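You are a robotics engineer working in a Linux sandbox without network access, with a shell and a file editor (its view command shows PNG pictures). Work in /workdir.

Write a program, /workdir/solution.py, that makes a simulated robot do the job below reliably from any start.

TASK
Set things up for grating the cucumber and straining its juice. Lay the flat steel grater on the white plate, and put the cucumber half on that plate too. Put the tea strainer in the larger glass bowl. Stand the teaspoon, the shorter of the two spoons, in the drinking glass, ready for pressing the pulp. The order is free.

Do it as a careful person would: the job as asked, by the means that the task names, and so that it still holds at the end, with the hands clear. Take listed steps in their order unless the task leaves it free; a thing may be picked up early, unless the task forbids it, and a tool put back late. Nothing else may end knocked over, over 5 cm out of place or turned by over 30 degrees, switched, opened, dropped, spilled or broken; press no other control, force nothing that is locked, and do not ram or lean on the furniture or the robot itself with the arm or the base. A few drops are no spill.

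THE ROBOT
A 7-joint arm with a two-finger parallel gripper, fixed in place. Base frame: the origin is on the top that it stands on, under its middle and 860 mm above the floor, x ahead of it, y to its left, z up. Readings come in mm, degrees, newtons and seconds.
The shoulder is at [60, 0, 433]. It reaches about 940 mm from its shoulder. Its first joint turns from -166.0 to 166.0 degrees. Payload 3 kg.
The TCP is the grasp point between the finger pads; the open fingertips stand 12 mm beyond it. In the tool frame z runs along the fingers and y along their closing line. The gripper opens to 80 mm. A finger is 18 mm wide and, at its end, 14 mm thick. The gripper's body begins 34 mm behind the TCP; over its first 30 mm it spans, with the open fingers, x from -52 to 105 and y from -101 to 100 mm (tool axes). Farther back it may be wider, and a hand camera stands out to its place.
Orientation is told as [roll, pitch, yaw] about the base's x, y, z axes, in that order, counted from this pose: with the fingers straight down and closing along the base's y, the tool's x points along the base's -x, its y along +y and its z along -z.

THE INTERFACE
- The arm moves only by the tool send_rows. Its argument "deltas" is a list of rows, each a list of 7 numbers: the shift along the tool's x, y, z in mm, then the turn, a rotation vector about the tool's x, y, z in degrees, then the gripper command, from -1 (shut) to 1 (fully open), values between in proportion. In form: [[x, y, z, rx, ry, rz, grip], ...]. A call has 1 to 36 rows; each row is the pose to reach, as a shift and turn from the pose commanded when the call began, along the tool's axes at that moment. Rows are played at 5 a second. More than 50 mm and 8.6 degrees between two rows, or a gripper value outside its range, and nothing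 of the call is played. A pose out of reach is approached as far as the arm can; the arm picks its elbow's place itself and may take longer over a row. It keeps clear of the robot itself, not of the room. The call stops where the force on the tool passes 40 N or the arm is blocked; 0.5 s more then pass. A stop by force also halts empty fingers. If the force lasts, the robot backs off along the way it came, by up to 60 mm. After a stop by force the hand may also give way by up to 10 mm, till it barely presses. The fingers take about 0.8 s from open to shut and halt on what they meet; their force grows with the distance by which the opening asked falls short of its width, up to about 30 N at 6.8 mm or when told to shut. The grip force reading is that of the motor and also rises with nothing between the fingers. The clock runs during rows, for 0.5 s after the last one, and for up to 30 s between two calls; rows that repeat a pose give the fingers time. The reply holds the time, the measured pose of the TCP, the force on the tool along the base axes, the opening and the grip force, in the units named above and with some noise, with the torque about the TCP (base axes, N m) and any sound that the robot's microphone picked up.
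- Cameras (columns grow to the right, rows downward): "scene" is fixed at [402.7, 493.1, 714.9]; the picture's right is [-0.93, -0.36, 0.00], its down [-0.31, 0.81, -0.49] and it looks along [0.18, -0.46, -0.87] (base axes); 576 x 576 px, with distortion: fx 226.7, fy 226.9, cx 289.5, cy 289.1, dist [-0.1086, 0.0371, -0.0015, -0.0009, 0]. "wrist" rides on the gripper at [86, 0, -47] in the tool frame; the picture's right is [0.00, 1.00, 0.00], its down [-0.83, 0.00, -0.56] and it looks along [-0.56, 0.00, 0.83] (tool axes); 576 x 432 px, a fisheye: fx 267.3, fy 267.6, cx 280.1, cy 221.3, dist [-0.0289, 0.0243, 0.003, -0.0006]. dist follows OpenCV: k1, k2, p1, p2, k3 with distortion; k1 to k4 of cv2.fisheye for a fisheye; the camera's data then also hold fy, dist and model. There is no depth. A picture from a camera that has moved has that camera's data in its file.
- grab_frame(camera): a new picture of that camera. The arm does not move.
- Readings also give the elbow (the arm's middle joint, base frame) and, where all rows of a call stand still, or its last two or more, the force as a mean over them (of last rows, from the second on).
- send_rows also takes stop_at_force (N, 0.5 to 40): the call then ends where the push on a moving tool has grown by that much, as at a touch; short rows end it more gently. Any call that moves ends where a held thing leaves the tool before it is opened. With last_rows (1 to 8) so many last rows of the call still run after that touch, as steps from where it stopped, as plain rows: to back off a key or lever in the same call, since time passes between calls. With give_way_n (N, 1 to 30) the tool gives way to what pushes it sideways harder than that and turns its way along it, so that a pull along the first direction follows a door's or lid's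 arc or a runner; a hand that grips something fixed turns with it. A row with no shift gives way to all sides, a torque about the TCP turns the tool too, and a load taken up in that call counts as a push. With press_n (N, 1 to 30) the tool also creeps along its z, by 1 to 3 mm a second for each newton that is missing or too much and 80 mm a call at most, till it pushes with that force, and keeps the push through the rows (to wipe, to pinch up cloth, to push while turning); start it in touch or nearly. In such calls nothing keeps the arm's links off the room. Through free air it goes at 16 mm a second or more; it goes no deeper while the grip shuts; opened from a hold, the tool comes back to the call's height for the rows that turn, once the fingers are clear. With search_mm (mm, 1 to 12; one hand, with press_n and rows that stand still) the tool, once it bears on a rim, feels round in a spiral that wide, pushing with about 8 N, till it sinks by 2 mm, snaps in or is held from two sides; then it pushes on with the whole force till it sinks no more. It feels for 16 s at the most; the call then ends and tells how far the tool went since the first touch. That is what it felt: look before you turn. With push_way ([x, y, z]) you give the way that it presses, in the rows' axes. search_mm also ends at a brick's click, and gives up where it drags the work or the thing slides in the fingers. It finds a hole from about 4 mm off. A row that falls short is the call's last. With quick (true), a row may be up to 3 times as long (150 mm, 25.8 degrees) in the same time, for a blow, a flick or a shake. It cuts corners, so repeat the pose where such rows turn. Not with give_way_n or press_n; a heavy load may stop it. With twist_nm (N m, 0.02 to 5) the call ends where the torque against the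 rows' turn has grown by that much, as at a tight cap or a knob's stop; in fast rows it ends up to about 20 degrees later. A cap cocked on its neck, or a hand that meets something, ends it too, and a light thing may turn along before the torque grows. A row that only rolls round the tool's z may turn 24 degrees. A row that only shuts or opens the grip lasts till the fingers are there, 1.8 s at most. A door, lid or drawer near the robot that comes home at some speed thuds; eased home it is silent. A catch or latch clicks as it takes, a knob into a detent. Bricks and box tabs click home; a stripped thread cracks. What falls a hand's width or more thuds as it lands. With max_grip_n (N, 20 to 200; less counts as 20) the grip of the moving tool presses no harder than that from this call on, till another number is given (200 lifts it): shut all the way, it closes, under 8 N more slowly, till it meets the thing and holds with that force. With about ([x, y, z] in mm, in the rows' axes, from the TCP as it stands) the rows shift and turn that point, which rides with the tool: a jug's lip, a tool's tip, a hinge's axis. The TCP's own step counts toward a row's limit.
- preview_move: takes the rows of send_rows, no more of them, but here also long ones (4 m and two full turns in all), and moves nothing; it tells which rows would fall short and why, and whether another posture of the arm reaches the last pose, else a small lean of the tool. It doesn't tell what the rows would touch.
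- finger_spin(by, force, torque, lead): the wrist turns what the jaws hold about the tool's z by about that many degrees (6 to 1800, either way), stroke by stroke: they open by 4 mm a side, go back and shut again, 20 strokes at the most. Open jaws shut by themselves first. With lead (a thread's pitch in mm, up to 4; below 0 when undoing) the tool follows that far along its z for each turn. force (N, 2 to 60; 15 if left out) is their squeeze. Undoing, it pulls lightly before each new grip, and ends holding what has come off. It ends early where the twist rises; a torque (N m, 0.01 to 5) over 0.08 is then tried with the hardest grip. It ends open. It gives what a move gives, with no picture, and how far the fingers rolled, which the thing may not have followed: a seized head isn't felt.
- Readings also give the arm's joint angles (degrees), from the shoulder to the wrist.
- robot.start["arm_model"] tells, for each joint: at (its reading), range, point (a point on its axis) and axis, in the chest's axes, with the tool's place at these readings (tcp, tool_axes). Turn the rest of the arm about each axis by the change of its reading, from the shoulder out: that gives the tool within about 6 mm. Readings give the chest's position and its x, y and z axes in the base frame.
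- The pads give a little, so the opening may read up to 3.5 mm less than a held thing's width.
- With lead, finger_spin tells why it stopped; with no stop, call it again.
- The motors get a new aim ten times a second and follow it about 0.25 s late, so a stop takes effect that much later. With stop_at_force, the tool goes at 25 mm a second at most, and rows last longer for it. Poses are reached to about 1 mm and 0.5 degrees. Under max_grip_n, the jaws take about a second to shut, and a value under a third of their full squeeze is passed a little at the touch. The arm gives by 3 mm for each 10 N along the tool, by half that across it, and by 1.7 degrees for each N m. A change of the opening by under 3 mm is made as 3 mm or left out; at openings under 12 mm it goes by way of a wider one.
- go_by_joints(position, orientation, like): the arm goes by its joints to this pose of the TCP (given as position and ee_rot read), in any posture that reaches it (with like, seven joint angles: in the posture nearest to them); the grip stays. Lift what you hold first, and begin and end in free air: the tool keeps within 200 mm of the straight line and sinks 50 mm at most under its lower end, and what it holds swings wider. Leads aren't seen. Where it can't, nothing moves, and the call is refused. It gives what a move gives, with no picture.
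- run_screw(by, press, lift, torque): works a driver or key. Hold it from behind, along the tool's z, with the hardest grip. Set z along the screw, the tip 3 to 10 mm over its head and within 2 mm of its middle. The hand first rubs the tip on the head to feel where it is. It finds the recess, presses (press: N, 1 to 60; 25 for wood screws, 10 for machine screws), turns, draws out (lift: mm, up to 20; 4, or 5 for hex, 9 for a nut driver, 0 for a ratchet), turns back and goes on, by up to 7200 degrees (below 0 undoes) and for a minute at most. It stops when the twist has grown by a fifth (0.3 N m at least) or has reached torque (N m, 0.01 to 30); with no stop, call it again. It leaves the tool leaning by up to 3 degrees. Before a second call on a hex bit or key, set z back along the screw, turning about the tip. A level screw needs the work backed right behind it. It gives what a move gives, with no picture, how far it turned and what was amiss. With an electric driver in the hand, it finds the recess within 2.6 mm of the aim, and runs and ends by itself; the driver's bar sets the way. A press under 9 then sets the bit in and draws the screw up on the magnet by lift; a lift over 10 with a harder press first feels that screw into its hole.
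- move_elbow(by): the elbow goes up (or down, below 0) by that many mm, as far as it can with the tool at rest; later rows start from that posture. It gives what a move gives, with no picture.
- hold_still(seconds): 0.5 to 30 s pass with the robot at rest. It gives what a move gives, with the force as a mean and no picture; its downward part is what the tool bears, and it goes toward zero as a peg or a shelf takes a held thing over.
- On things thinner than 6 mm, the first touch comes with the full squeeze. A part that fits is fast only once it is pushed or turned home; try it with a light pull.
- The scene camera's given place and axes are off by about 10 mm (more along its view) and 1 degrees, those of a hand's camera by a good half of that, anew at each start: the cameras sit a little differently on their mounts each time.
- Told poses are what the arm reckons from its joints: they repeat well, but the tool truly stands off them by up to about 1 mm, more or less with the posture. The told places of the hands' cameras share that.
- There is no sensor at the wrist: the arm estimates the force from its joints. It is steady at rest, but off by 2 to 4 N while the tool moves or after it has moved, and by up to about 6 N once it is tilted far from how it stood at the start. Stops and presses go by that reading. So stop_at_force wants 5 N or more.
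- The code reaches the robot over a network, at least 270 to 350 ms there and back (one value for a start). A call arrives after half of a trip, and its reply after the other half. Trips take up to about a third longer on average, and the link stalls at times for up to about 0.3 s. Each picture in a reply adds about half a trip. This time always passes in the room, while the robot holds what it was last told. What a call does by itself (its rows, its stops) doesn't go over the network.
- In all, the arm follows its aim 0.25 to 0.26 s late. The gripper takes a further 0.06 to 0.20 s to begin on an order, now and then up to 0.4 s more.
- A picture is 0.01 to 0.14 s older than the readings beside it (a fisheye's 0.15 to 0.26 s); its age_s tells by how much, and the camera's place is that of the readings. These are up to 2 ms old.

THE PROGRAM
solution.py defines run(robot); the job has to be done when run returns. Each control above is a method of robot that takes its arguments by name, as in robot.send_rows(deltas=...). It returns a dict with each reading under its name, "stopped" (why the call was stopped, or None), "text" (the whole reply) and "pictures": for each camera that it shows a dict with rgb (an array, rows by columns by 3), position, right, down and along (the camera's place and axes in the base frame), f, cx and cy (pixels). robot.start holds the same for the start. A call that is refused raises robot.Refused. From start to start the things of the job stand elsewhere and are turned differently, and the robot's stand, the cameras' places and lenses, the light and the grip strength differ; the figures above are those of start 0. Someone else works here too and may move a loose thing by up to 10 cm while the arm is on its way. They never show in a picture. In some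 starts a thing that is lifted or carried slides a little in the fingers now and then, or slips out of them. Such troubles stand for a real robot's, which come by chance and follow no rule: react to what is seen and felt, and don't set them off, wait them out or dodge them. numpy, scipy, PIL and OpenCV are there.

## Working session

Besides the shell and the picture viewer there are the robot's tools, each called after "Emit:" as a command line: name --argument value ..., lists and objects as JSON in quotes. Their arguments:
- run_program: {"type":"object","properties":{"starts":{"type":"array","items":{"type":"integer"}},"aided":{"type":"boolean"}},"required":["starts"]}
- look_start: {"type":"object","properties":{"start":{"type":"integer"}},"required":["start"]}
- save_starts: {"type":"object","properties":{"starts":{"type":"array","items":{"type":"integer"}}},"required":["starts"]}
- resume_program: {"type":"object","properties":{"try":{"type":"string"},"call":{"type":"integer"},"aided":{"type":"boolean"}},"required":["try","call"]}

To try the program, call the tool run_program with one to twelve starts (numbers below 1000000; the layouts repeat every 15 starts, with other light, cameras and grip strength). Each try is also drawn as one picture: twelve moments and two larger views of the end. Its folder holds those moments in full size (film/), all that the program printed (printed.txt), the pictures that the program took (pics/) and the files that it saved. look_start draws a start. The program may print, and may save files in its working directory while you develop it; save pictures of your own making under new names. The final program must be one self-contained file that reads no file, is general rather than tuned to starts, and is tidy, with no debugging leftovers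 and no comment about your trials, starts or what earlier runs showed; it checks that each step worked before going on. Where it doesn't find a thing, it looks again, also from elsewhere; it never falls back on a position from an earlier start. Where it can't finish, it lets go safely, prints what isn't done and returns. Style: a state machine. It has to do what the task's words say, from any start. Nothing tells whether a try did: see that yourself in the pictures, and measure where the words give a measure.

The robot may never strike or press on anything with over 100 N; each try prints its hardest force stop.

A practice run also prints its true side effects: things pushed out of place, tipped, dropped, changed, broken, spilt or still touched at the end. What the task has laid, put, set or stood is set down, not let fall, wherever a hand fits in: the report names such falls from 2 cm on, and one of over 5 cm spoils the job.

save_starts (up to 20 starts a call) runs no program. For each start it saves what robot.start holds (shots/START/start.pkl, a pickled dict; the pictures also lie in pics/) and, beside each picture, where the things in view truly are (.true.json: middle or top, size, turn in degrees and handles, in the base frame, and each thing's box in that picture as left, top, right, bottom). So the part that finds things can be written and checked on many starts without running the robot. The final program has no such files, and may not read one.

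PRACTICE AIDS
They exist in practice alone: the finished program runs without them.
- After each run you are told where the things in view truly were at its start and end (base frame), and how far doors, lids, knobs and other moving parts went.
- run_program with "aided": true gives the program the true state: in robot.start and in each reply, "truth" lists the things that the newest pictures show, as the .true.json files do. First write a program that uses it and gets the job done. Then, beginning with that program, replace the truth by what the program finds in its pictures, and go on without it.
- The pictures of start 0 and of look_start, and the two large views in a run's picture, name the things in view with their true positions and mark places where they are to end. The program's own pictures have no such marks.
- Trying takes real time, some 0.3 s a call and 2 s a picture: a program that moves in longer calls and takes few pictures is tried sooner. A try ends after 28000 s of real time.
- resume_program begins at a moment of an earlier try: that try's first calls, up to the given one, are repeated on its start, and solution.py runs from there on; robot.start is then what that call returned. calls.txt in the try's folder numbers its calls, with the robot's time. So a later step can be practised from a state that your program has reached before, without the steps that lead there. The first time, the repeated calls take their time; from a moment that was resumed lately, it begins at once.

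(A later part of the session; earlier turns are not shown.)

```bash
cd /workdir/dev && cat s5_models.py s6_plan.py
```

```text
# ---------------------------------------------------------------- the things

GENTLE, FIRM = 20, 200      # limits of the grip force, N


@dataclass
class Grip:
    """A place where the fingers may close: along a thing's y axis, turned by yaw."""
    point: tuple
    width: float
    opening: float
    cost: float = 0.0
    yaw: float = 0.0
    for_parking: bool = False       # good only for moving the thing to where it can be taken better
    force: float = FIRM


@dataclass(eq=False)
class Thing:
    """A kind of thing, in its own frame as it lies on the table, and where it was last seen."""
    name: str
    outline: Pattern
    least: float                    # the score from which a fit is believed
    body: Pattern = None            # where it looks busy, and where beside it the table looks calm
    balls: np.ndarray = None        # cover of a long thing: x, y, z, radius
    wall: tuple = None              # (radius, height) points of a round thing, from its floor to its rim
    grips: tuple = ()
    in_view: float = 0.0            # the cost of holding it with its head, the +x end, before the camera
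    pose: np.ndarray = None
    placed: bool = False
    filled: bool = False

    def score(self, pose, views):
        edges = self.outline.scores(pose[None], views)[0]
        return float(edges if self.body is None else edges * max(self.body.scores(pose[None], views)[0], 0))

    def fit(self, pose, views, **options):
        """The best fitting pose near the given one, and its score."""
        options.setdefault("freedoms", ("x", "y") if self.wall else ("x", "y", "yaw"))
        pose = self.outline.refine(pose, views, **options)[0]
        return pose, self.score(pose, views)

    def search(self, chart, count=8):
        """Fits all over the chart, the best first."""
        poses = chart.search(self.outline, bool(self.wall), count)
        return sorted((self.fit(pose, best_views(chart.views, pose[:3, 3])) for pose in poses), key=lambda f: -f[1])

    def fit_among(self, poses, views, count=4):
        """The best fit in all six freedoms near one of the poses, and the score of its outline."""
        poses = poses[np.argsort(-self.outline.scores(poses, views))[:count]]
        return max((self.outline.refine(pose, views, ALL_FREEDOMS) for pose in poses), key=lambda fit: fit[1])

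    def middle(self, pose=None):
        return apply(self.pose if pose is None else pose, self.outline.points).mean(0)

    def view_distance(self):
        return 150 + 0.8 * self.outline.reach()

    def cover(self, pose):
        return np.column_stack([apply(pose, self.balls[:, :3]), self.balls[:, 3]])

    def obstacle(self, margin=3.0):
        if self.wall:
            return post(self.pose[:3, 3], self.wall[-1][0] + 2, self.wall[-1][1], margin)
        level = frame(self.pose[:3, 3] * (1, 1, 0), heading(self.pose[:2, 0]))
        balls = self.cover(np.linalg.inv(level) @ self.pose)
        low, high = (balls[:, :3] - balls[:, 3:]).min(0), (balls[:, :3] + balls[:, 3:]).max(0)
        return block(level, (low[0], high[0]), (low[1], high[1]), (-50, high[2]), margin)


def beads(corners, radius, spacing):
    points = line(corners, spacing=spacing).points
    return np.column_stack([points, np.full(len(points), radius)])


def spoon(name, size, grips=()):
    def lifted(corners):
        return [(x, y, np.interp(x, (-50, -30, -10, 10, 24, 70), (2.5, 5.5, 9.5, 12.5, 13, 10))) for x, y in corners]

    scale = np.diag([size, size, size, 1])
    outline = (line(lifted([(-68, 3.5), (-62, 4.7), (-50, 4.5), (-30, 3.7), (-10, 2.6), (10, 2), (24, 2.5)]), 1, 5.5)
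               + line(lifted([(-69.5, 0), (-69.5, 3)]), 2)).mirrored() + oval((47.5, 0, 11.5), 22.5, 14.3, 1, 24, 4)
    calm = (line(lifted([(-68, 16), (-50, 16), (10, 16)]), -0.7, 8) + line(lifted([(-77, 1.5), (-92, 1.5)]), -3)
            + line(lifted([(26, 21), (47, 25), (68, 20), (79, 8), (80, 0)]), -1.5, 6))
    body = (line(lifted([(-66, 0), (-50, 0), (10, 0), (66, 0)]), kind="busy") + oval((47.5, 0, 11.5), 18, 11, 1, 12)
            + calm.mirrored())
    balls = np.vstack([beads(lifted([(-70, 0), (-50, 0), (10, 0), (30, 0)]), 4.5, 9),
                       [(x, y, 7, 7) for x, y in [(34, 0), (42, -7), (42, 7), (53, -7), (53, 7), (63, 0)]]])
    return Thing(name, outline.moved(scale), 0.2, body.moved(scale), balls * size, grips=grips, in_view=-0.5)


def grater():
    def lifted(corners):
        return [(x, y, 2.5) for x, y in corners]

    outline = line(lifted([(-124, 0), (-121, 8), (-112, 14), (-50, 14), (-41, 9), (-19, 5), (-14, 8), (-10, 18),
                           (-3, 28), (6, 32.5), (117.5, 32.5), (121.5, 16), (123, 0)]), spacing=7)
    body = (line(lifted([(-110, 14), (-50, 14), (-19, 5), (8, 26), (116, 26), (116, 9), (10, 9)]), 1, 12, "busy")
            + line(lifted([(-137, 0), (-115, 28), (-25, 28), (2, 45), (130, 45), (136, 0)]), -1, 12)
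            + line(lifted([(-105, 0), (-55, 0)]), -1, 12))
    rim = line(lifted([(-122, 0), (-112, 12), (-50, 12), (-19, 3), (4, 30), (120, 30), (120, 0)]), spacing=18)
    balls = np.column_stack([rim.mirrored().points, np.full(2 * len(rim.points), 3.0)])
    grips = (Grip((32, 0, 2.5), 66, 80), Grip((65, 0, 2.5), 66, 80, 0.7), Grip((100, 0, 2.5), 66, 80, 2.5),
             Grip((-62, 0, 2.5), 30, 50, 2.0), Grip((-100, 0, 2.5), 30, 50, 4.0))
    return Thing("grater", outline.mirrored(), 0.3, body.mirrored(), balls, grips=grips, in_view=0.4)


def strainer():
    def lifted(corners):
        return [(x, y, 24.2 + 0.255 * x) for x, y in corners]

    wires = (line(lifted([(-92.5, 0), (-91, 5), (-85, 8.3), (-8, 6.2), (11, 9.5)]))
             + line(lifted([(80, 8), (88, 7), (90.5, 4), (90.5, 0)])))
    body = (line(lifted([(-88, 7), (11, 7), (30, 22), (60, 22), (72, 5), (35, 8)]), 1, 9, "busy")
            + line(lifted([(-104, 0), (-92, 21), (-8, 21), (20, 42), (46, 48), (75, 39), (100, 14)]), -0.8, 9))
    basket = oval(BASKET, 30, 30, count=10, pitch=-HANDLE_SLOPE).points
    balls = np.vstack([beads(lifted([(-92, y), (11, y)]), 3, 15) for y in (-6, 6)]
                      + [np.column_stack([basket, np.full(10, 5)]), [(86, 0, 46, 6), (47, 0, 22, 22)]])
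    grips = [Grip(lifted([(x, 0)])[0], 17, 36, cost) for x, cost in ((-10, 0), (-25, 0.3), (-45, 1), (-65, 2))]
    grips += [Grip(BASKET + (0, 0, 1), 70, 80, 2, yaw, True, GENTLE) for yaw in (-50, -35, 35, 50)]
    grips += [Grip(lifted([(BASKET + 33 * unit(way))[:2]])[0], 2, 26, 3, way - 90, True)
              for way in (-55, -35, 35, 55)]
    return Thing("tea strainer", wires.mirrored() + oval(BASKET, 35, 35, pitch=-HANDLE_SLOPE), 0.2, body.mirrored(),
                 balls, grips=tuple(grips), in_view=1.5)


def cucumber():
    def lifted(corners):
        return [(x, y, 20) for x, y in corners]

    inside = line(lifted([(-31.5, 0), (-26, 9), (-16, 13), (0, 15.5), (31, 16.5), (31, 0)]), 1, 4, "green")
    outside = line(lifted([(-39, 0), (-36, 10), (-29, 17), (-16, 21), (0, 23), (44, 24.5), (48, 0)]), -0.8, 4)
    balls = np.array([(-19, 0, 20, 17), (0, 0, 20, 20), (17, 0, 20, 20), (30, -13, 20, 8), (30, 13, 20, 8)], float)
    return Thing("cucumber half", (inside + outside).mirrored(), 0.6, balls=balls,
                 grips=(Grip((8, 0, 21), 38, 66, force=GENTLE),))


BASKET, HANDLE_SLOPE = np.array([44.3, 0, 35.5]), 14.3      # middle of the strainer's rim, and its slope
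SPOON_TIP = np.array([70.0, 0, 10])
BACK_ROW, JAR_HEIGHT, BOTTLE_HEIGHT = 232.0, 98.0, 155.0       # jars and a bottle stand along the wall
HANDLE_HEIGHT = 135.0       # how high a handle stands that leans in the bowl or the glass
PLATE_FLOOR, BOWL_FLOOR, GLASS_FLOOR = 7.0, 7.0, 11.0


def all_things():
    teaspoon_grips = tuple(Grip((x, 0, z), 7, 24, cost) for x, z, cost in
                           ((-48, 2.8, 0), (-38, 4.3, 0), (-27, 6.1, 0), (-17, 8.1, 0.3), (5, 11.7, 1.5)))
    things = [
        grater(), cucumber(), strainer(), spoon("teaspoon", 1, teaspoon_grips), spoon("tablespoon", 1.35),
        Thing("plate", ring(111, 19.5, count=72), 0.35, wall=((97, 8), (104, 22), (111, 22))),
        Thing("large bowl", ring(79.3, 68.5, count=72) + ring(42.5, 8, 0.4), 0.22,
              wall=((40, 7), (57, 21), (67, 36), (73, 51), (77, 69), (80, 69))),
        Thing("drinking glass", ring(38.5, 91.5) + ring(34, 10, 0.3), 0.5, wall=((31, 11), (37, 92), (40, 92))),
        Thing("small bowl", ring(49.5, 48.5), 0.35, wall=((50, 49),)),
        Thing("dish", ring(42, 29), 0.45, wall=((43, 30),)),
        Thing("bottle", ring(8, 144, count=8, kind="pink") + ring(30, 144, -0.4, 12), 0.25, wall=((34, 153),))]
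    return {thing.name: thing for thing in things}


# Each of these gives the poses in which a thing may be let go, in its target's frame, and their costs.

def grater_places():
    """The blade's end on the plate's floor and the handle on its rim, to one side to leave room."""
    yaw, side = combinations(range(0, 360, 15), (-24, 24))
    return frame(yaw=yaw) @ frame(np.column_stack([0 * side - 44, side, 0 * side + PLATE_FLOOR + 9]), 0, 4.2), 0 * yaw


def cucumber_places():
    way, out, yaw = combinations(range(0, 360, 20), (46, 54, 60), range(0, 360, 30))
    return frame(unit(way) * out[:, None] + PLATE_FLOOR * UP, way + yaw), (out - 46) / 50


def strainer_places():
    """The basket on the bowl's floor and the handle on its rim."""
    yaw = np.arange(0.0, 360, 10)
    return frame(yaw=yaw) @ frame([3, 0, BOWL_FLOOR + BASKET[2]], 0, HANDLE_SLOPE + 18.5) @ frame(-BASKET), 0 * yaw


def teaspoon_places():
    """The tip on the glass's floor, the handle leaning toward the rim, best as far as it will lean by itself."""
    way, lean, spin = combinations(range(0, 360, 30), (4, 12, 21, 27, 32), range(0, 360, 30))
    aside = np.maximum(81 * np.tan(np.radians(lean)) - 27, 0)
    tips = np.column_stack([aside, 0 * aside, 0 * aside + GLASS_FLOOR + 1.5])
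    standing = frame(yaw=way) @ frame(tips, 0, 90 - lean) @ frame(roll=spin, pitch=3)
    return standing @ frame(-SPOON_TIP), (32 - lean) / 20


@dataclass(eq=False)
class Job:
    words: str
    thing: Thing
    target: Thing
    places: tuple                   # poses in which the thing may be let go, in the target's frame, and their costs
    rise: float                     # how far over its place the thing starts down
    spot: tuple                     # the point of the thing that has to end in the target,
    room: tuple                     # within this radius and under this height
    tries: int = 0

    def poses(self):
        return frame(self.target.pose[:3, 3]) @ self.places[0]

    def is_met_by(self, pose):
        spot = apply(pose, [self.spot])[0]
        return length(spot[:2] - self.target.pose[:2, 3]) < self.room[0] and spot[2] < self.room[1]


def all_jobs(things):
    return [Job("lay the grater on the plate", things["grater"], things["plate"],
                grater_places(), 70, (35, 0, 2), (65, 45)),
            Job("put the cucumber half on the plate", things["cucumber half"], things["plate"],
                cucumber_places(), 70, (0, 0, 20), (88, 60)),
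            Job("put the tea strainer in the larger bowl", things["tea strainer"], things["large bowl"],
                strainer_places(), 95, BASKET, (35, 62)),
            Job("stand the teaspoon in the glass", things["teaspoon"], things["drinking glass"],
                teaspoon_places(), 105, (47, 0, 10), (33, 55))]


# ---------------------------------------------------------------- planning

TIP_PRESS = 0.7         # how far the fingertips are told to go into the table, so that they surely touch it
TOUCH = 8.0             # N, at which a way down ends
AWKWARD = 8.0           # the cost of a plan from which it may be better to move the thing and take it anew
LET_GO = 14.0           # how much wider than the thing the fingers open to let go


@dataclass
class Move:
    """A pose at the work, the hover pose from which a straight way leads to it, and the posture at that."""
    pose: np.ndarray
    hover: np.ndarray
    posture: np.ndarray
    cost: float

    def shift(self, matrix):
        self.pose, self.hover = matrix @ self.pose, matrix @ self.hover

    def is_under_way(self, pose):
        """Whether the tool stands on the way down from the hover pose."""
        way = between(self.hover, self.pose, 5)
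        return length(way[:, :3, 3] - pose[:3, 3]).min() < 20 and pose[2, 3] < self.hover[2, 3] - 5


def grasps(thing):
    """Tool poses for taking the thing where it lies, their costs, and the grip that each uses."""
    index, tilt, roll, flip = combinations(range(len(thing.grips)), (-43, -30, -15, 0, 15, 25, 35, 43),
                                           (0, -4, 4, -8, 8, -13, 13), (0, 180))
    grips = [thing.grips[int(i)] for i in index]
    across = frame(apply(thing.pose, [grip.point for grip in grips]),
                   heading(thing.pose[:2, 0]) + np.array([grip.yaw for grip in grips]), 0, roll)
    poses = across @ frame(pitch=-tilt) @ frame(yaw=flip) @ DOWN
    tips = apply(poses, np.array([fingertip_corners(grip.width) for grip in grips]))[..., 2]
    rise = np.maximum(max(thing.pose[2, 3], 0) - TIP_PRESS - tips.min(-1), 0) / across[:, 2, 2]
    poses = shifted(poses, rise[:, None] * across[:, :3, 2])
    widths = np.array([grip.width for grip in grips])
    edge = apply(poses, fingertip_corners(0) * (1, 0, 1))[..., 2].min(-1) + widths / 2 * abs(across[:, 2, 1])
    depth = across[:, 2, 3] - edge - TIP_PRESS
    held = apply(np.linalg.inv(poses) @ thing.pose, thing.balls[:, :3])
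    gaps = length(held[:, :, None] - HAND_BALLS[:, :3]) - thing.balls[:, 3, None] - HAND_BALLS[:, 3]
    costs = (np.array([grip.cost for grip in grips]) + (tilt / 45) ** 2 + (roll / 7) ** 2
             + 2 * np.maximum(0, 1 - depth / 6) + thing.in_view * (flip > 0))
    good = np.nonzero((gaps.min((1, 2)) > 2) & (depth > 2.2))[0]
    return poses[good], costs[good], [grips[i] for i in good]


def pick_moves(thing, space, near):
    """Yields (move, grip) for the ways of taking the thing, the cheapest first."""
    poses, costs, grips = grasps(thing)
    room = np.array([replace(space, opening=grip.opening).hand_room(pose) for pose, grip in zip(poses, grips)])
    joints, strain = space.best_postures(poses, near)
    costs = np.where(room > 0, costs + strain + np.maximum(0, 1 - room / 12) ** 2, np.inf)
    for i in np.argsort(costs)[:np.isfinite(costs).sum()]:
        outward = unit(heading(poses[i, :2, 3]))
        for way in (UP - poses[i, :3, 2], UP, -poses[i, :3, 2], UP + 0.4 * outward, UP - 0.4 * outward):
            hover = shifted(poses[i], 85 * way / way[2])
            posture = replace(space, opening=grips[i].opening).way_from(joints[i], between(poses[i], hover, 22))
            if posture is not None and space.hand_room(hover) > 0:
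                yield Move(poses[i], hover, posture, costs[i]), grips[i]
                break


def place_move(places, costs, rise, held, space, near):
    """The cheapest way to bring a thing, held at that pose in the tool frame, to one of the places, or None."""
    poses = places @ np.linalg.inv(held)
    room = space.hand_room(poses)
    poses, costs = poses[room > 0], (costs + 2 * np.maximum(0, 1 - room / 12) ** 2)[room > 0]
    if not len(poses):
        return None
    joints, strain = space.best_postures(poses, near, tries=5)
    costs = costs + strain + (np.degrees(np.arccos(-poses[:, 2, 2])) / 60) ** 2
    for i in np.argsort(costs)[:min(np.isfinite(costs).sum(), 12)]:
        hover = shifted(poses[i], rise * UP)
        posture = space.way_from(joints[i], between(poses[i], hover, 20))
        if posture is not None and replace(space, load=NO_LOAD).way_from(joints[i], way_out(poses[i])) is not None:
            return Move(poses[i], hover, posture, costs[i])
    return None


def way_out(pose):
    """Poses that draw the fingers off a thing, first along themselves and then up."""
    back = shifted(pose, -40 * pose[:3, 2])
    return np.concatenate([between(pose, back, 10), between(back, shifted(back, 45 * UP), 23)])


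def viewpoints(place, distance, slant, others, space, near, across=None):
    """Postures for looking at a place, past any load, the best first. They differ from the other camera poses."""
    slants, sides, rolls, past = combinations((0, 15, 30, 45, 55), range(0, 360, 30), range(0, 360, 30),
                                              (-38, 38) if len(space.load) else (0,))
    cameras = frame(place, sides, slants) @ frame([0, 0, distance], rolls - sides, 0, 168) @ frame(pitch=past)
    poses = cameras @ np.linalg.inv(CAMERA)
    costs = 0.7 * ((slants - slant) / 15) ** 2
    for other in others:
        costs += 6 * np.maximum(0, 1 - length(cameras[:, :3, 3] - other[:3, 3]) / (0.6 * distance))
    if across is not None:
        costs += 2 * (1 - (cameras[:, :3, 0] @ across) ** 2)
    free = (space.hand_room(poses) > 20) & (poses[:, 2, 3] > TALL_THINGS + 15)
    joints, strain = space.best_postures(poses[free], near, tries=5)
    costs = costs[free] + strain + length(joints - near) / 200
    costs[space.travel_room(joints).min(-1) < 5] = np.inf
    return joints[np.argsort(costs)[:min(np.isfinite(costs).sum(), 4)]]
```

```bash
cd /workdir/dev && cat s7_run.py dev_tail.py
```

```text
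# ---------------------------------------------------------------- what the robot knows of the table

PINCH = frame([0, 0, 6])        # about where the fingertips hold a thing, in the tool frame


class Scene:
    """Takes pictures, and keeps where the table and the things are and what the hand holds."""

    def __init__(self, arm):
        self.arm, self.things = arm, all_things()
        self.mount, self.table = frame(), None
        self.overview, self.guesses, self.surveys = [], {}, 0
        self.carried, self.held = None, None        # the thing in the hand, and its pose in the tool frame
        self.view = None                            # the newest picture

    def space(self, without=None, hollow=None):
        """The free space as far as it is known, with the hand as it is."""
        if self.table is None:
            return Space([])
        obstacles, vessels = furniture(self.table), []
        for thing in self.things.values():
            if thing is hollow:
                vessels.append(Vessel(thing.pose[:3, 3], thing.wall, 1.0))
            elif thing.pose is not None and thing not in (without, self.carried):
                obstacles.append(thing.obstacle())
        bowl, glass, bottle = (self.things[name] for name in ("large bowl", "drinking glass", "bottle"))
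        gap = -2000 if bowl.pose is None else (np.linalg.inv(self.table) @ bowl.pose)[0, 3]
        height = BOTTLE_HEIGHT if bowl.pose is None or bottle.pose is None else JAR_HEIGHT
        zones = [block(self.table, xs, (BACK_ROW, 400), (-50, height), 3)
                 for xs in ((-3000, gap - 125), (gap + 125, 3000))]
        if not self.overview:
            zones.append(block(self.table, (-750, 750), (-400, 400), (-50, BOTTLE_HEIGHT), 3))
        berths = [post(thing.pose[:3, 3], thing.wall[-1][0] + 70, HANDLE_HEIGHT if thing.filled else thing.wall[-1][1], 0)
                  for thing in (bowl, glass) if thing.pose is not None]
        return Space(obstacles, zones, berths, vessels, self.arm.width, self.load())

    def load(self):
        return NO_LOAD if self.carried is None else self.carried.cover(self.held)

    def picture(self):
        picture = self.arm.robot.grab_frame(camera="wrist")["pictures"]["wrist"]
        self.view = View(picture, self.arm.pose, self.arm.width, self.mount)
        if self.carried is not None:
            self.follow_load(self.view)
            self.view.hide(self.load())
        return self.view

    def follow_load(self, view):
        """Sees how the held thing has slid and swung between the fingers."""
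        x, z, pitch = combinations(range(-24, 25, 2), (-3, 0, 3, 6), range(-40, 41, 2))
        holds = PINCH @ frame(np.column_stack([x, 0 * x, z]), 0, pitch) @ np.linalg.inv(PINCH) @ self.held
        scores = self.carried.outline.scores(view.tool @ holds, [view])
        best = np.argmax(scores * (1 - 0.006 * abs(x) - 0.015 * abs(z) - 0.006 * abs(pitch)))
        note("hold", self, scores[best], (x[best], z[best], pitch[best]), holds[best])
        if self.carried.body is not None and scores[best] > self.carried.least:
            self.held = holds[best]

    def look(self, place, distance, slants, across=None):
        """Views of a place, one for each slant, each from another side."""
        views, space = [], self.space()
        for slant in slants:
            others = [view.pose for view in views]
            for joints in viewpoints(place, distance, slant, others, space, self.arm.joints, across):
                if self.arm.travel(joints, space):
                    views.append(self.picture())
                    break
                self.check_load()
        return views

    def check_load(self):
        if self.carried is not None and self.arm.width < 0.5:
            raise Trouble(f"the {self.carried.name} has slipped out")

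    def look_round(self, ways):
        """Views all round, with the hand drawn in so far that it needs no knowledge of the room."""
        def drawn_in(way):
            return frame(SHOULDER * (1, 1, 0), way) @ frame([340, 0, 320], 0, -10) @ DOWN

        arm, views, space = self.arm, [], Space([])
        now = heading(arm.pose[:3, 3] - SHOULDER)
        arm.glide(shifted(arm.pose, drawn_in(now)[:3, 3] - arm.pose[:3, 3]), 40)
        for way in sorted(ways, reverse=bool(now > 0)):
            joints, costs = space.best_postures(drawn_in(way)[None], arm.joints)
            if np.isfinite(costs[0]) and arm.travel(joints[0], space):
                views.append(self.picture())
        return views

    def survey(self):
        """Looks over all of the table that is in reach, each time from other places, and finds the things."""
        offset, slant, views = 110 * (self.surveys % 2), 20 * (self.surveys % 3), []
        self.surveys += 1
        for row, y in enumerate((-270, -30, 200)):
            for x in np.arange(-560, 650, 240)[::-1 if row % 2 else 1] + offset:
                place = apply(self.table, [(x, y, 0)])[0]
                if 230 < length(place) and length(place - SHOULDER * (1, 1, 0)) < 1000:
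                    views += self.look(place, 310, [slant])
        if len(views) < 3:
            raise Trouble("the table could not be looked over")
        chart = Chart(views, self.table, TABLE_HALF + 20)
        for thing in self.things.values():
            if not thing.placed:
                fits = thing.search(chart)
                self.guesses[thing] = [pose for pose, score in fits if score >= 0.4 * thing.least]
                if fits[0][1] >= thing.least:
                    thing.pose = fits[0][0]
        marks = [self.things[name] for name in ("plate", "drinking glass", "grater")]
        marks = [thing for thing in marks if thing.pose is not None]
        if marks and not self.overview:
            self.mount = true_mount(self.mount, views, marks)
        self.overview = views

    def find(self, thing, slants=(0, 25)):
        """Looks closely where the thing was last seen, then where else it might be. Returns the views that show it."""
        seen = []
        guesses = ([] if thing.pose is None else [thing.pose]) + self.guesses.get(thing, [])
        while guesses and len(seen) < 4:
            guess = guesses.pop(0)
            middle = thing.middle(guess)
            if any(length(middle - place) < 50 for place in seen):
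                continue
            seen.append(middle)
            views = self.look(middle, thing.view_distance(), slants, None if thing.wall else guess[:3, 0])
            if not views:
                continue
            pose, score = thing.search(Chart(views, frame(guess[:3, 3] * (1, 1, 0)), (150, 150)))[0]
            note("find", thing.name, pose, score)
            if length(thing.middle(pose) - middle) >= 50 and score >= 0.5 * thing.least:
                guesses.insert(0, pose)
            elif score >= thing.least:
                thing.pose = pose
                return views
        return []

    def track(self, thing, least):
        """Takes a picture of a thing that should be where it was. Returns how it has shifted, or None if it's gone."""
        view = self.picture()
        pose, score = thing.fit(thing.pose, [view], span=4.0)
        rival, rival_score = thing.search(Chart([view], frame(thing.pose[:3, 3] * (1, 1, 0)), (110, 110)), 4)[0]
        note("track", thing.name, pose, score)
        note("rival", thing.name, rival, rival_score)
        if score < max(least, 0.7 * rival_score) or pose_gap(pose, thing.pose)[0] > 12:
            return None
        return pose @ np.linalg.inv(thing.pose)

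    def parking_places(self, thing):
        """Poses on clear table at a handy distance, and their costs."""
        x, y, yaw = combinations(range(-650, 651, 50), range(-280, 121, 50), range(0, 360, 30))
        places = self.table @ frame(np.column_stack([x, y, 0 * x]), yaw)
        outward = places[:, :3, 3] - SHOULDER * (1, 1, 0)
        keep = (length(outward) > 300) & (length(outward) < 680) & (abs(x) < 600)
        places, outward = places[keep], outward[keep]
        reach = thing.outline.reach()
        ground = (oval((0, 0, 3), reach + 15, 50, kind="busy") + oval((0, 0, 3), reach, 25, count=30)
                  + line([(-reach, 0, 3), (reach, 0, 3)], spacing=10))
        tall = [other.obstacle() for other in self.things.values() if other is not thing and other.pose is not None]
        room = clearance(tall + STAND, apply(places, [(-40, 0, 70), (0, 0, 70)]), np.zeros(2))
        costs = (60 * ground.scores(places, self.overview) + ((length(outward) - 500) / 150) ** 2
                 + (wrap(heading(places[:, :2, 0]) - heading(outward)) / 100) ** 2
                 + 4 * np.maximum(0, 1 - room / 130) ** 2 + length(places[:, :3, 3] - thing.pose[:3, 3]) / 250)
        best = np.argsort(costs)[:200]
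        return shifted(places[best], 0.5 * UP), costs[best]


# ---------------------------------------------------------------- the program

class State(Enum):
    ORIENT = auto()         # find the camera's mount and the table
    SURVEY = auto()         # look over the table for all things
    CHOOSE = auto()         # take up the next job that isn't done
    LOCATE = auto()         # look closely at the job's target and thing
    APPROACH = auto()       # plan, and hover over the thing
    GRASP = auto()          # take it and lift it
    SIGHT = auto()          # look at the target past the load
    CARRY = auto()          # hover over the thing's place
    PLACE = auto()          # set it down and draw back
    CHECK = auto()          # see whether it lies as asked
    RECOVER = auto()        # get the hand free after a trouble
    LET_GO = auto()         # set down a load that can't be brought anywhere
    REVIEW = auto()         # see whether all still holds
    FINISH = auto()
    END = auto()


MAX_TRIES, MAX_SURVEYS = 9, 5


class Program:
    """The state machine. Each state is the method of its name, which returns the next state."""

    def __init__(self, robot):
        self.arm = Arm(robot)
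        self.scene = Scene(self.arm)
        self.jobs = all_jobs(self.scene.things)
        self.job = self.thing = self.target = self.move = self.grip = None
        self.parking = False        # whether the thing is on its way to a spot on the table, not to its target
        self.sighted = False        # whether the target has been looked at since the thing was taken
        self.snags = 0              # troubles since the thing was taken
        self.reviews = 0

    def run(self):
        state = State.ORIENT
        while state is not State.END:
            note("state", state.name, self)
            try:
                state = getattr(self, state.name.lower())()
            except (Trouble, self.arm.robot.Refused) as trouble:
                print(f"{state.name}: {trouble}")
                state = State.FINISH if state in (State.ORIENT, State.LET_GO) else State.RECOVER

    def places(self):
        return self.scene.parking_places(self.thing) if self.parking else (self.job.poses(), self.job.places[1])

    def placing(self, held, grip, near, places):
        """The best move that sets the thing down at one of the places, if held so; or None."""
        space = replace(self.scene.space(self.thing, None if self.parking else self.target),
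                        opening=min(grip.width + LET_GO, FULL_OPENING), load=self.thing.cover(held))
        return place_move(*places, 75 if self.parking else self.job.rise, held, space, near)

    def plan(self):
        """The pick that is cheapest together with its placing, as (cost, move, grip)."""
        best, places = (np.inf, None, None), self.places()
        for count, (move, grip) in enumerate(pick_moves(self.thing, self.scene.space(self.thing), self.arm.joints)):
            if move.cost + 0.5 + places[1].min() > best[0] or count > (60 if best[1] is None else 25):
                break
            if grip.for_parking and not self.parking:
                continue
            placing = self.placing(np.linalg.inv(move.pose) @ self.thing.pose, grip, move.posture, places)
            if placing is not None and move.cost + placing.cost < best[0]:
                best = move.cost + placing.cost, move, grip
        return best

    def holding(self):
        return self.arm.grip == -1 and max(0.5, 0.6 * self.grip.width - 1) < self.arm.width < self.grip.width + 8

    def ensure_hold(self):
        if not self.holding():
            raise Trouble(f"the {self.thing.name} has slipped out")

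    def see_placed(self, job, views):
        """Marks the job's thing as placed, or not, by what the views show in its target."""
        pose, score = job.thing.fit_among(np.concatenate([[job.thing.pose], job.poses()]), views)
        note("placed", job, pose, score, len(views))
        job.thing.placed = bool(score >= 0.05 and job.is_met_by(pose))
        if job.thing.placed:
            job.thing.pose = pose

    def orient(self):
        views = []
        for ways in ((-90, -30, 30, 90), (-60, 0, 60), (-120, -15, 120)):
            views += self.scene.look_round(ways)
            mount = find_mount(views) if views else None
            if mount is not None:
                for view in views:
                    view.set_mount(mount)
                table, score = find_table(views)
                note("table", table[:3, 3], heading(table[:2, 0]), score)
                if score > 0.9:
                    self.scene.mount, self.scene.table = mount, table
                    return State.SURVEY
        raise Trouble("the table was not found")

    def survey(self):
        if self.scene.surveys < MAX_SURVEYS:
            self.scene.survey()
        return State.CHOOSE

    def choose(self):
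        waiting = [job for job in self.jobs if not job.thing.placed and job.tries < MAX_TRIES]
        if not waiting:
            return State.REVIEW
        self.job = min(waiting, key=lambda job: job.tries // 4)
        self.job.tries += 1
        self.thing, self.target, self.move = self.job.thing, self.job.target, None
        return State.LOCATE

    def locate(self):
        self.arm.set_opening(FULL_OPENING)
        for thing in (self.target, self.thing):
            if not self.scene.find(thing):
                print(f"The {thing.name} is not where it was thought to be.")
                return State.SURVEY
        return State.APPROACH

    def approach(self):
        self.parking = False
        cost, self.move, self.grip = self.plan()
        if cost > AWKWARD:
            self.parking = True
            parked = self.plan()
            self.parking = parked[0] < cost
            if self.parking:
                cost, self.move, self.grip = parked
        note("plan", cost, self)
        if self.move is None:
            raise Trouble(f"no way to take the {self.thing.name}")
        if not self.arm.travel(self.move.posture, self.scene.space()):
            raise Trouble(f"no way to the {self.thing.name}")
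        shift = self.scene.track(self.thing, 0.7 * self.thing.least)
        if shift is None:
            raise Trouble(f"the {self.thing.name} has moved")
        self.thing.pose = shift @ self.thing.pose
        self.move.shift(shift)
        return State.GRASP

    def grasp(self):
        arm, scene, move = self.arm, self.scene, self.move
        halfway = shifted(move.pose, 0.45 * (move.hover - move.pose)[:3, 3])
        if not (arm.set_opening(self.grip.opening) and arm.glide(move.hover)
                and arm.glide(halfway, 10, stop_at_force=TOUCH)):
            raise Trouble(f"the fingers did not get down to the {self.thing.name}")
        if scene.track(self.thing, 0.3 * self.thing.least) is None:
            raise Trouble(f"the {self.thing.name} has moved")
        if arm.glide(shifted(move.pose, 4 * UP), 10, stop_at_force=TOUCH):
            arm.glide(move.pose, 0.8, stop_at_force=TOUCH)
        note("down", self)
        if pose_gap(arm.pose, move.pose)[0] > 4:
            raise Trouble(f"the fingers did not get down to the {self.thing.name}")
        arm.set_opening(0, max_grip_n=self.grip.force)
        note("shut", self)
        if not self.holding():
            raise Trouble(f"the fingers missed the {self.thing.name}")
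        scene.carried, scene.held = self.thing, np.linalg.inv(arm.pose) @ self.thing.pose
        self.sighted, self.snags = False, 0
        arm.glide(move.hover, 12)
        self.ensure_hold()
        scene.picture()
        return State.CARRY

    def sight(self):
        self.sighted = True
        if not self.scene.find(self.target, (10,)):
            raise Trouble(f"the {self.target.name} was not found")
        return State.CARRY

    def carry(self):
        arm, scene, held = self.arm, self.scene, self.scene.held
        self.ensure_hold()
        self.move = self.placing(held, self.grip, arm.joints, self.places())
        if self.move is None:
            raise Trouble(f"no way to set the {self.thing.name} down")
        share = scene.view.share_in_sight(apply(self.target.pose, self.target.outline.points), self.move.hover)
        note("share", share, self.move.cost, self.move.posture)
        in_sight = not self.parking and share > 0.4
        if not (self.parking or in_sight or self.sighted):
            return State.SIGHT
        arrived = arm.travel(self.move.posture, scene.space())
        self.ensure_hold()
        if not arrived:
            raise Trouble(f"the {self.thing.name} did not get to its place")
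        if in_sight:
            shift = scene.track(self.target, 0.6 * self.target.least)
            if shift is not None:
                self.target.pose = shift @ self.target.pose
                self.move.shift(shift)
            elif not self.sighted:
                return State.SIGHT
        else:
            scene.picture()
        if length(self.thing.cover(held) - scene.load()).max() > 7:
            raise Trouble(f"the {self.thing.name} has slid in the fingers")
        return State.PLACE

    def place(self):
        arm, move, scene = self.arm, self.move, self.scene
        arm.glide(move.hover)
        note("way", self)
        arm.glide(move.pose, 10, stop_at_force=TOUCH)
        note("down", self)
        self.ensure_hold()
        if pose_gap(arm.pose, move.pose)[0] > 12:
            raise Trouble(f"the {self.thing.name} did not get down")
        note("bottom", self)
        self.release()
        return State.CHOOSE if self.parking else State.CHECK

    def release(self):
        arm, scene = self.arm, self.scene
        self.thing.pose, scene.carried = arm.pose @ scene.held, None
        arm.set_opening(min(self.grip.width + LET_GO, FULL_OPENING))
        arm.play(way_out(arm.told), stop_at_force=2 * TOUCH)

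    def check(self):
        self.target.filled = True
        self.arm.set_opening(FULL_OPENING)
        views = self.scene.find(self.target)
        if not views:
            raise Trouble(f"the {self.target.name} was not found")
        for job in self.jobs:
            if job is self.job or (job.target is self.target and job.thing.placed):
                self.see_placed(job, views)
        return State.CHOOSE

    def recover(self):
        arm, scene = self.arm, self.scene
        if scene.carried is not None and not self.holding():
            lost = arm.pose @ scene.held
            self.thing.pose, scene.carried = frame(lost[:3, 3] * (1, 1, 0), heading(lost[:2, 0])), None
        if scene.carried is None and arm.grip < 1:
            arm.set_opening(self.grip.opening)
        if self.move is not None and self.move.is_under_way(arm.pose):
            arm.glide(self.move.hover)
        if scene.carried is None:
            return State.CHOOSE
        self.snags += 1
        self.parking = self.parking or self.snags > 3
        if self.snags > 6:
            return State.LET_GO
        return State.CARRY if self.parking or self.snags == 1 else State.SIGHT

    def let_go(self):
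        arm = self.arm
        lowest = apply(arm.pose, np.vstack([self.scene.load()[:, :3], fingertip_corners(arm.width)]))[:, 2].min()
        arm.glide(shifted(arm.told, -lowest * UP), 10, stop_at_force=TOUCH)
        self.release()
        return State.CHOOSE

    def review(self):
        return State.FINISH

    def finish(self):
        for job in self.jobs:
            print("Done:" if job.thing.placed else "Not done:", job.words)
        return State.END


def run(robot):
    Program(robot).run()


# ---- dev only
import pickle, time, builtins, traceback, resource
def print(*a): builtins.print(*a,file=open("log.txt","a"))
NAMES={'spoon':'tablespoon','large glass bowl':'large bowl','tumbler':'drinking glass','small glass bowl':'small bowl','dip dish':'dish','rose water bottle':'bottle'}
CZ={'grater':2,'cucumber half':19,'tea strainer':24,'teaspoon':7}
TRUTH={}; REC=[]; CALLS=[0]; T0=time.time(); LASTPIC=[None]
def r1(x): return np.round(np.asarray(x,float),1).tolist()
def terr(name,pose):
    t=TRUTH.get(name)
    if t is None: return ''
    return f"true {t['centre']} yaw {t.get('yaw')} tilt {t.get('tilt')} z{t.get('foot_top_z')} err {length(apply(pose,[[0,0,CZ.get(name,0)]])[0,:2]-t['centre'][:2]):.1f}"
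def note(what,*a):
    if what=='state':
        p=a[1]; print(f"== {a[0]} {p.job.thing.name if p.job else ''} call {CALLS[0]} t {p.arm.reading['t']:.0f} real {time.time()-T0:.0f} MB {resource.getrusage(0).ru_maxrss//1000}")
        if a[0]=='CHOOSE' and p.job is None:
            for n,t in p.scene.things.items(): print('   ',n,None if t.pose is None else (r1(t.pose[:2,3]),terr(n,t.pose)))
    elif what in('find','track','rival'): print('  ',what,a[0],r1(a[1][:3,3]),r1(heading(a[1][:2,0])),'score',round(a[2],2),terr(a[0],a[1]),'pic',LASTPIC[0])
    elif what=='plan':
        p=a[1]
        if p.move is not None:
            g=np.linalg.inv(p.thing.pose)@p.move.pose; z=g[:3,2]
            print('   plan',round(a[0],1),'parking',p.parking,r1(p.grip.point),p.grip.width,p.grip.yaw,f"a{np.degrees(np.arctan2(z[0],-z[2])):.0f} b{np.degrees(np.arcsin(z[1])):.0f} cam{'+' if g[0,0]>0 else '-'}",r1(p.move.posture))
    elif what in('down','shut'):
        p=a[0]; r=p.arm.reading; print('  ',what,'off',r1(p.arm.pose[:3,3]-p.move.pose[:3,3]),'F',r['wrist_force'],'w',r['width'],'gf',r['grip_force'],r['stopped'])
    elif what=='hold':
        S=a[0]; n=S.carried.name; W=S.arm.pose@a[3]; print('   hold w',S.arm.width,'score',round(float(a[1]),2),r1(a[2]),'fit',r1(apply(W,[[0,0,CZ[n]]])[0]),r1(heading(W[:2,0])),'tilt',r1(np.degrees(np.arccos(np.clip(W[2,2],-1,1)))),terr(n,W),'pic',LASTPIC[0])
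        REC.append(dict(what='held',name=n,held=S.held,pic=LASTPIC[0]))
    elif what=='way':
        p=a[0]
        if p.thing.name=='teaspoon' and not p.parking:
            p.arm.glide(shifted(p.move.pose,60*UP),10,stop_at_force=TOUCH); note('bottom',p)
    elif what=='bottom':
        p=a[0]; h=p.scene.held; p.scene.picture(); p.scene.held=h
        if not p.parking: REC.append(dict(what='bottom',name=p.thing.name,held=h,target=p.target.pose,pic=LASTPIC[0]))
    elif what=='placed':
        j=a[0]; W=a[1]; n=j.thing.name; print('   placed',n,'score',round(a[2],2),'met',j.is_met_by(W),r1(apply(W,[[0,0,CZ[n]]])[0]),r1(heading(W[:2,0])),'tilt',r1(np.degrees(np.arccos(np.clip(W[2,2],-1,1)))),terr(n,W),'pic',LASTPIC[0])
        REC.append(dict(what='check',name=n,pose=j.thing.pose,target=j.target.pose,pic=LASTPIC[0],n=a[3]))
    else: print('  ',what,*[r1(x) if isinstance(x,np.ndarray) else round(float(x),2) if isinstance(x,(float,np.floating)) else x for x in a])
class Spy:
    def __init__(s,r): s.r=r; s.start=r.start; s.Refused=r.Refused; s.pics=[]; s.prog=None
    def __getattr__(s,n):
        def f(**k):
            CALLS[0]+=1; g=getattr(s.r,n)(**k)
            for t in g.get('truth') or []:
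                if 'centre' not in t or t['name'] in('lid','oil dropper bottle','cotton pad'): continue
                nm=NAMES.get(t['name'],t['name']); o=TRUTH.get(nm)
                if o and length(np.array(o['centre'])-t['centre'])>4 and s.prog.scene.carried is not s.prog.scene.things.get(nm,0): print('   (truth:',nm,'moved',o['centre'],'->',t['centre'],'tilt',t.get('tilt'),'tcp',r1(s.prog.arm.pose[:3,3]),')')
                TRUTH[nm]=t
            if g.get('stopped'): print('   !!',n,'call',CALLS[0],g['stopped'],g.get('position'),'w',g.get('width'))
            if 'sound' in g.get('text','').lower() or 'thud' in g.get('text','').lower(): print('   sound:',[l for l in g['text'].splitlines() if 'sound' in l.lower() or 'thud' in l.lower()])
            if n=='grab_frame':
                p=dict(g['pictures'][k['camera']]); p['rgb']=cv2.imencode('.png',p['rgb'])[1]; LASTPIC[0]=len(s.pics)
                s.pics.append(dict(pic=p,pose=s.prog.arm.pose,width=s.prog.arm.width,truth=g.get('truth'),call=CALLS[0]))
            return g
        return f
def run(robot):
    spy=Spy(robot); P=spy.prog=Program(spy)
    try: P.run()
    except Exception: print(traceback.format_exc())
    pickle.dump(dict(pics=spy.pics,rec=REC,mount=P.scene.mount,table=P.scene.table),open('rec.pkl','wb'))
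```

```bash
cd /workdir; ls; ls dev; cat dev/rec.py dev/lg.sh dev/t8.py dev/t15.py dev/t16.py
```

```text
__pycache__
dev
dev_v1
dev_v2
pics
runs
shots
solution.py
start0
base.py
build.sh
collect.py
ctl.py
dev_tail.py
gt.npy
gt.py
kin.py
lay.py
lg.sh
lib0.py
mont.py
mt.pkl
mt2.pkl
ov.py
pad.py
pad2.py
ped.py
probe1.py
probe2.py
probe3.py
rec.py
room.py
room2.py
s1_arm.py
s2_space.py
s3_sight.py
s4_things.py
s5_models.py
s6_plan.py
s7_run.py
shape.py
shape2.py
sol.py
t1.py
t10.py
t11.py
t12.py
t13.py
t14.py
t15.py
t16.py
t2.py
t3.py
t4.py
t5.py
t6.py
t7.py
t8.py
t9.py
v1.py
v2.py
v3.py
v4.py
import pickle,cv2,numpy as np,sys
sys.path.insert(0,'/workdir/dev')
import sol
from sol import *
def load(run):
    r=pickle.load(open(f'/workdir/runs/{run}/rec.pkl','rb'))
    return r
def rgb(r,i): return cv2.imdecode(r['pics'][i]['pic']['rgb'],1)
def view(r,i,**k):
    p=r['pics'][i]; pic=dict(p['pic']); pic['rgb']=rgb(r,i)
    return View(pic,p['pose'],p['width'],r['mount'],**k)
def sheet(ims,out,cols=3,scale=1.0):
    ims=[cv2.resize(i,None,fx=scale,fy=scale,interpolation=cv2.INTER_AREA if scale<1 else cv2.INTER_CUBIC) for i in ims]
    h=max(i.shape[0] for i in ims); w=max(i.shape[1] for i in ims)
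    rows=-(-len(ims)//cols); S=np.zeros((rows*h,cols*w,3),np.uint8)
    for k,i in enumerate(ims): S[k//cols*h:k//cols*h+i.shape[0],k%cols*w:k%cols*w+i.shape[1]]=i
    cv2.imwrite(out,S[...,::-1])
if __name__=='__main__':
    r=load(sys.argv[1]); ims=[]
    for i in sys.argv[2:]:
        im=rgb(r,int(i)).copy(); cv2.putText(im,i,(5,20),0,0.7,(255,0,0),2); ims.append(im)
    sheet(ims,'/tmp/s.png',3)
#!/bin/sh
# compact log: lg.sh RUN
grep -v -e '^   rival' -e '^    [a-z]' /workdir/runs/$1/log.txt | sed -e 's/ z\[[^]]*\]//' -e 's/\.0\([],]\)/\1/g' -e 's/\.0 / /g' -e 's/(the readings.*one/../' -e 's/; the commanded pose is now the measured one//' | cut -c1-200
from sol import *
import base,time,pickle,sys
MT=pickle.load(open('mt2.pkl','rb'))
NAMES={'spoon':'tablespoon','large glass bowl':'large bowl','tumbler':'drinking glass','small glass bowl':'small bowl','dip dish':'dish','rose water bottle':'bottle'}
def tpose(t): return frame([*t['centre'][:2],0],t['yaw']+(90 if t['name']=='grater' else 0))
class R: pass
def setup(i,views=False):
    D=base.data(i); r=R(); r.start=D['start']; P=Program(r); S=P.scene; S.mount,S.table=MT[i]
    S.overview=[View(s['pic'],s['pose'],s['width'],S.mount) for s in D['shots'] if s['tag']=='survey'][:None if views else 1]
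    for s in ([D['start']]+D['shots'])[::-1]:
        for t in s['truth']:
            n=NAMES.get(t['name'],t['name'])
            if n in S.things: S.things[n].pose=tpose(t)
    return P
def desc(P,cost,move,grip):
    held=np.linalg.inv(move.pose)@P.thing.pose; g=np.linalg.inv(held); pl=P.placing(held,grip,move.posture,P.places())
    z=g[:3,2]; W=pl.pose@held
    return W,f"{P.thing.name[:6]} x{grip.point[0]:.0f} y{grip.yaw:.0f} a{np.degrees(np.arctan2(z[0],-z[2])):.0f} b{np.degrees(np.arcsin(z[1])):.0f} cam{'+' if g[0,0]>0 else '-'} c{move.cost:.1f}+{pl.cost:.1f} t{np.degrees(np.arccos(-pl.pose[2,2])):.0f}"
def job(P,j):
    P.job=j; P.thing,P.target=j.thing,j.target; out=[]
    for k in range(3):
        P.parking=False; b=P.plan()
        if b[0]>AWKWARD:
            P.parking=True; c=P.plan()
            if c[0]<b[0]: b=c
            else: P.parking=False
        if b[1] is None: out.append(j.thing.name+' NONE'); break
        W,d=desc(P,*b); out.append(('PARK ' if P.parking else '')+d); P.thing.pose=W
        if not P.parking: break
    return ' > '.join(out)
if __name__=='__main__':
  for i in map(int,sys.argv[1:]):
    P=setup(i,True); t0=time.time()
    print(i,' | '.join(job(P,j) for j in P.jobs),round(time.time()-t0),flush=True)
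from rec import *
TH=all_things()
x,z,p=combinations(range(-12,13,2),(-2,0,2,4,7),range(-44,45,2))
SL=PINCH@frame(np.c_[x,0*x,z],0,p)@np.linalg.inv(PINCH); zero=np.argmin(abs(x)+abs(z)+abs(p))
for run in sys.argv[1:]:
  r=load(run); last=None
  for e in r['rec']:
    if e['what']!='held' or e['name']=='cucumber half': continue
    P=r['pics'][e['pic']]; v=view(r,e['pic']); th=TH[e['name']]
    t=[t for t in P['truth'] if t['name']==e['name']]
    c=apply(np.linalg.inv(P['pose']),[t[0]['centre']])[0] if t else np.zeros(3)
    if last is None or last[0]!=e['name'] or (P['call']-last[1]>14 and e['pic']!=85) :
        c0=c; held=e['held']; pat=th.outline.snapped(v.tool@held,v); print(run,e['name'],len(pat.points),'span',np.ptp(pat.points[:,0]).round())
    last=e['name'],P['call']
    sc=pat.scores(v.tool@SL@held,[v]); k=np.argmax(sc*(1-0.006*abs(x)-0.015*abs(z)-0.004*abs(p)))
    d=apply(SL[k]@held,[[0,0,7]])[0]-apply(held,[[0,0,7]])[0]
    print('   ',e['pic'],'zero %.2f best %.2f'%(sc[zero],sc[k]),np.array((x[k],z[k],p[k])),'move',np.round(d),'true',np.round(c-c0),'max',length(th.cover(SL[k]@held)-th.cover(held)).max().round())
# placed-check scores: true vs. empty target
from rec import *
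import re
TH=all_things(); JB={j.thing.name:j for j in all_jobs(TH)}
for run in sys.argv[1:]:
  r=load(run); log=open(f'/workdir/runs/{run}/log.txt').read(); done=set()
  for e in r['rec']:
    if e['what']!='check' or e['name'] in done: continue
    done.add(e['name'])
    j=JB[e['name']]; j.target.pose=e['target']
    vs=[view(r,e['pic']-k) for k in range(2)]
    P,s=j.thing.fit_among(j.poses(),vs); b=j.thing.body.scores(P[None],vs)[0] if j.thing.body else 0
    i=int(re.search(r'find '+j.target.name+r'.*pic (\d+)',log).group(1))
    v0=[view(r,i-k) for k in range(2)]
    P0,s0=j.thing.fit_among(j.poses(),v0); b0=j.thing.body.scores(P0[None],v0)[0] if j.thing.body else 0
    print(run,e['name'],'true %.2f body %.2f met %s | empty %.2f body %.2f met %s'%(s,b,j.is_met_by(P),s0,b0,j.is_met_by(P0)))
```

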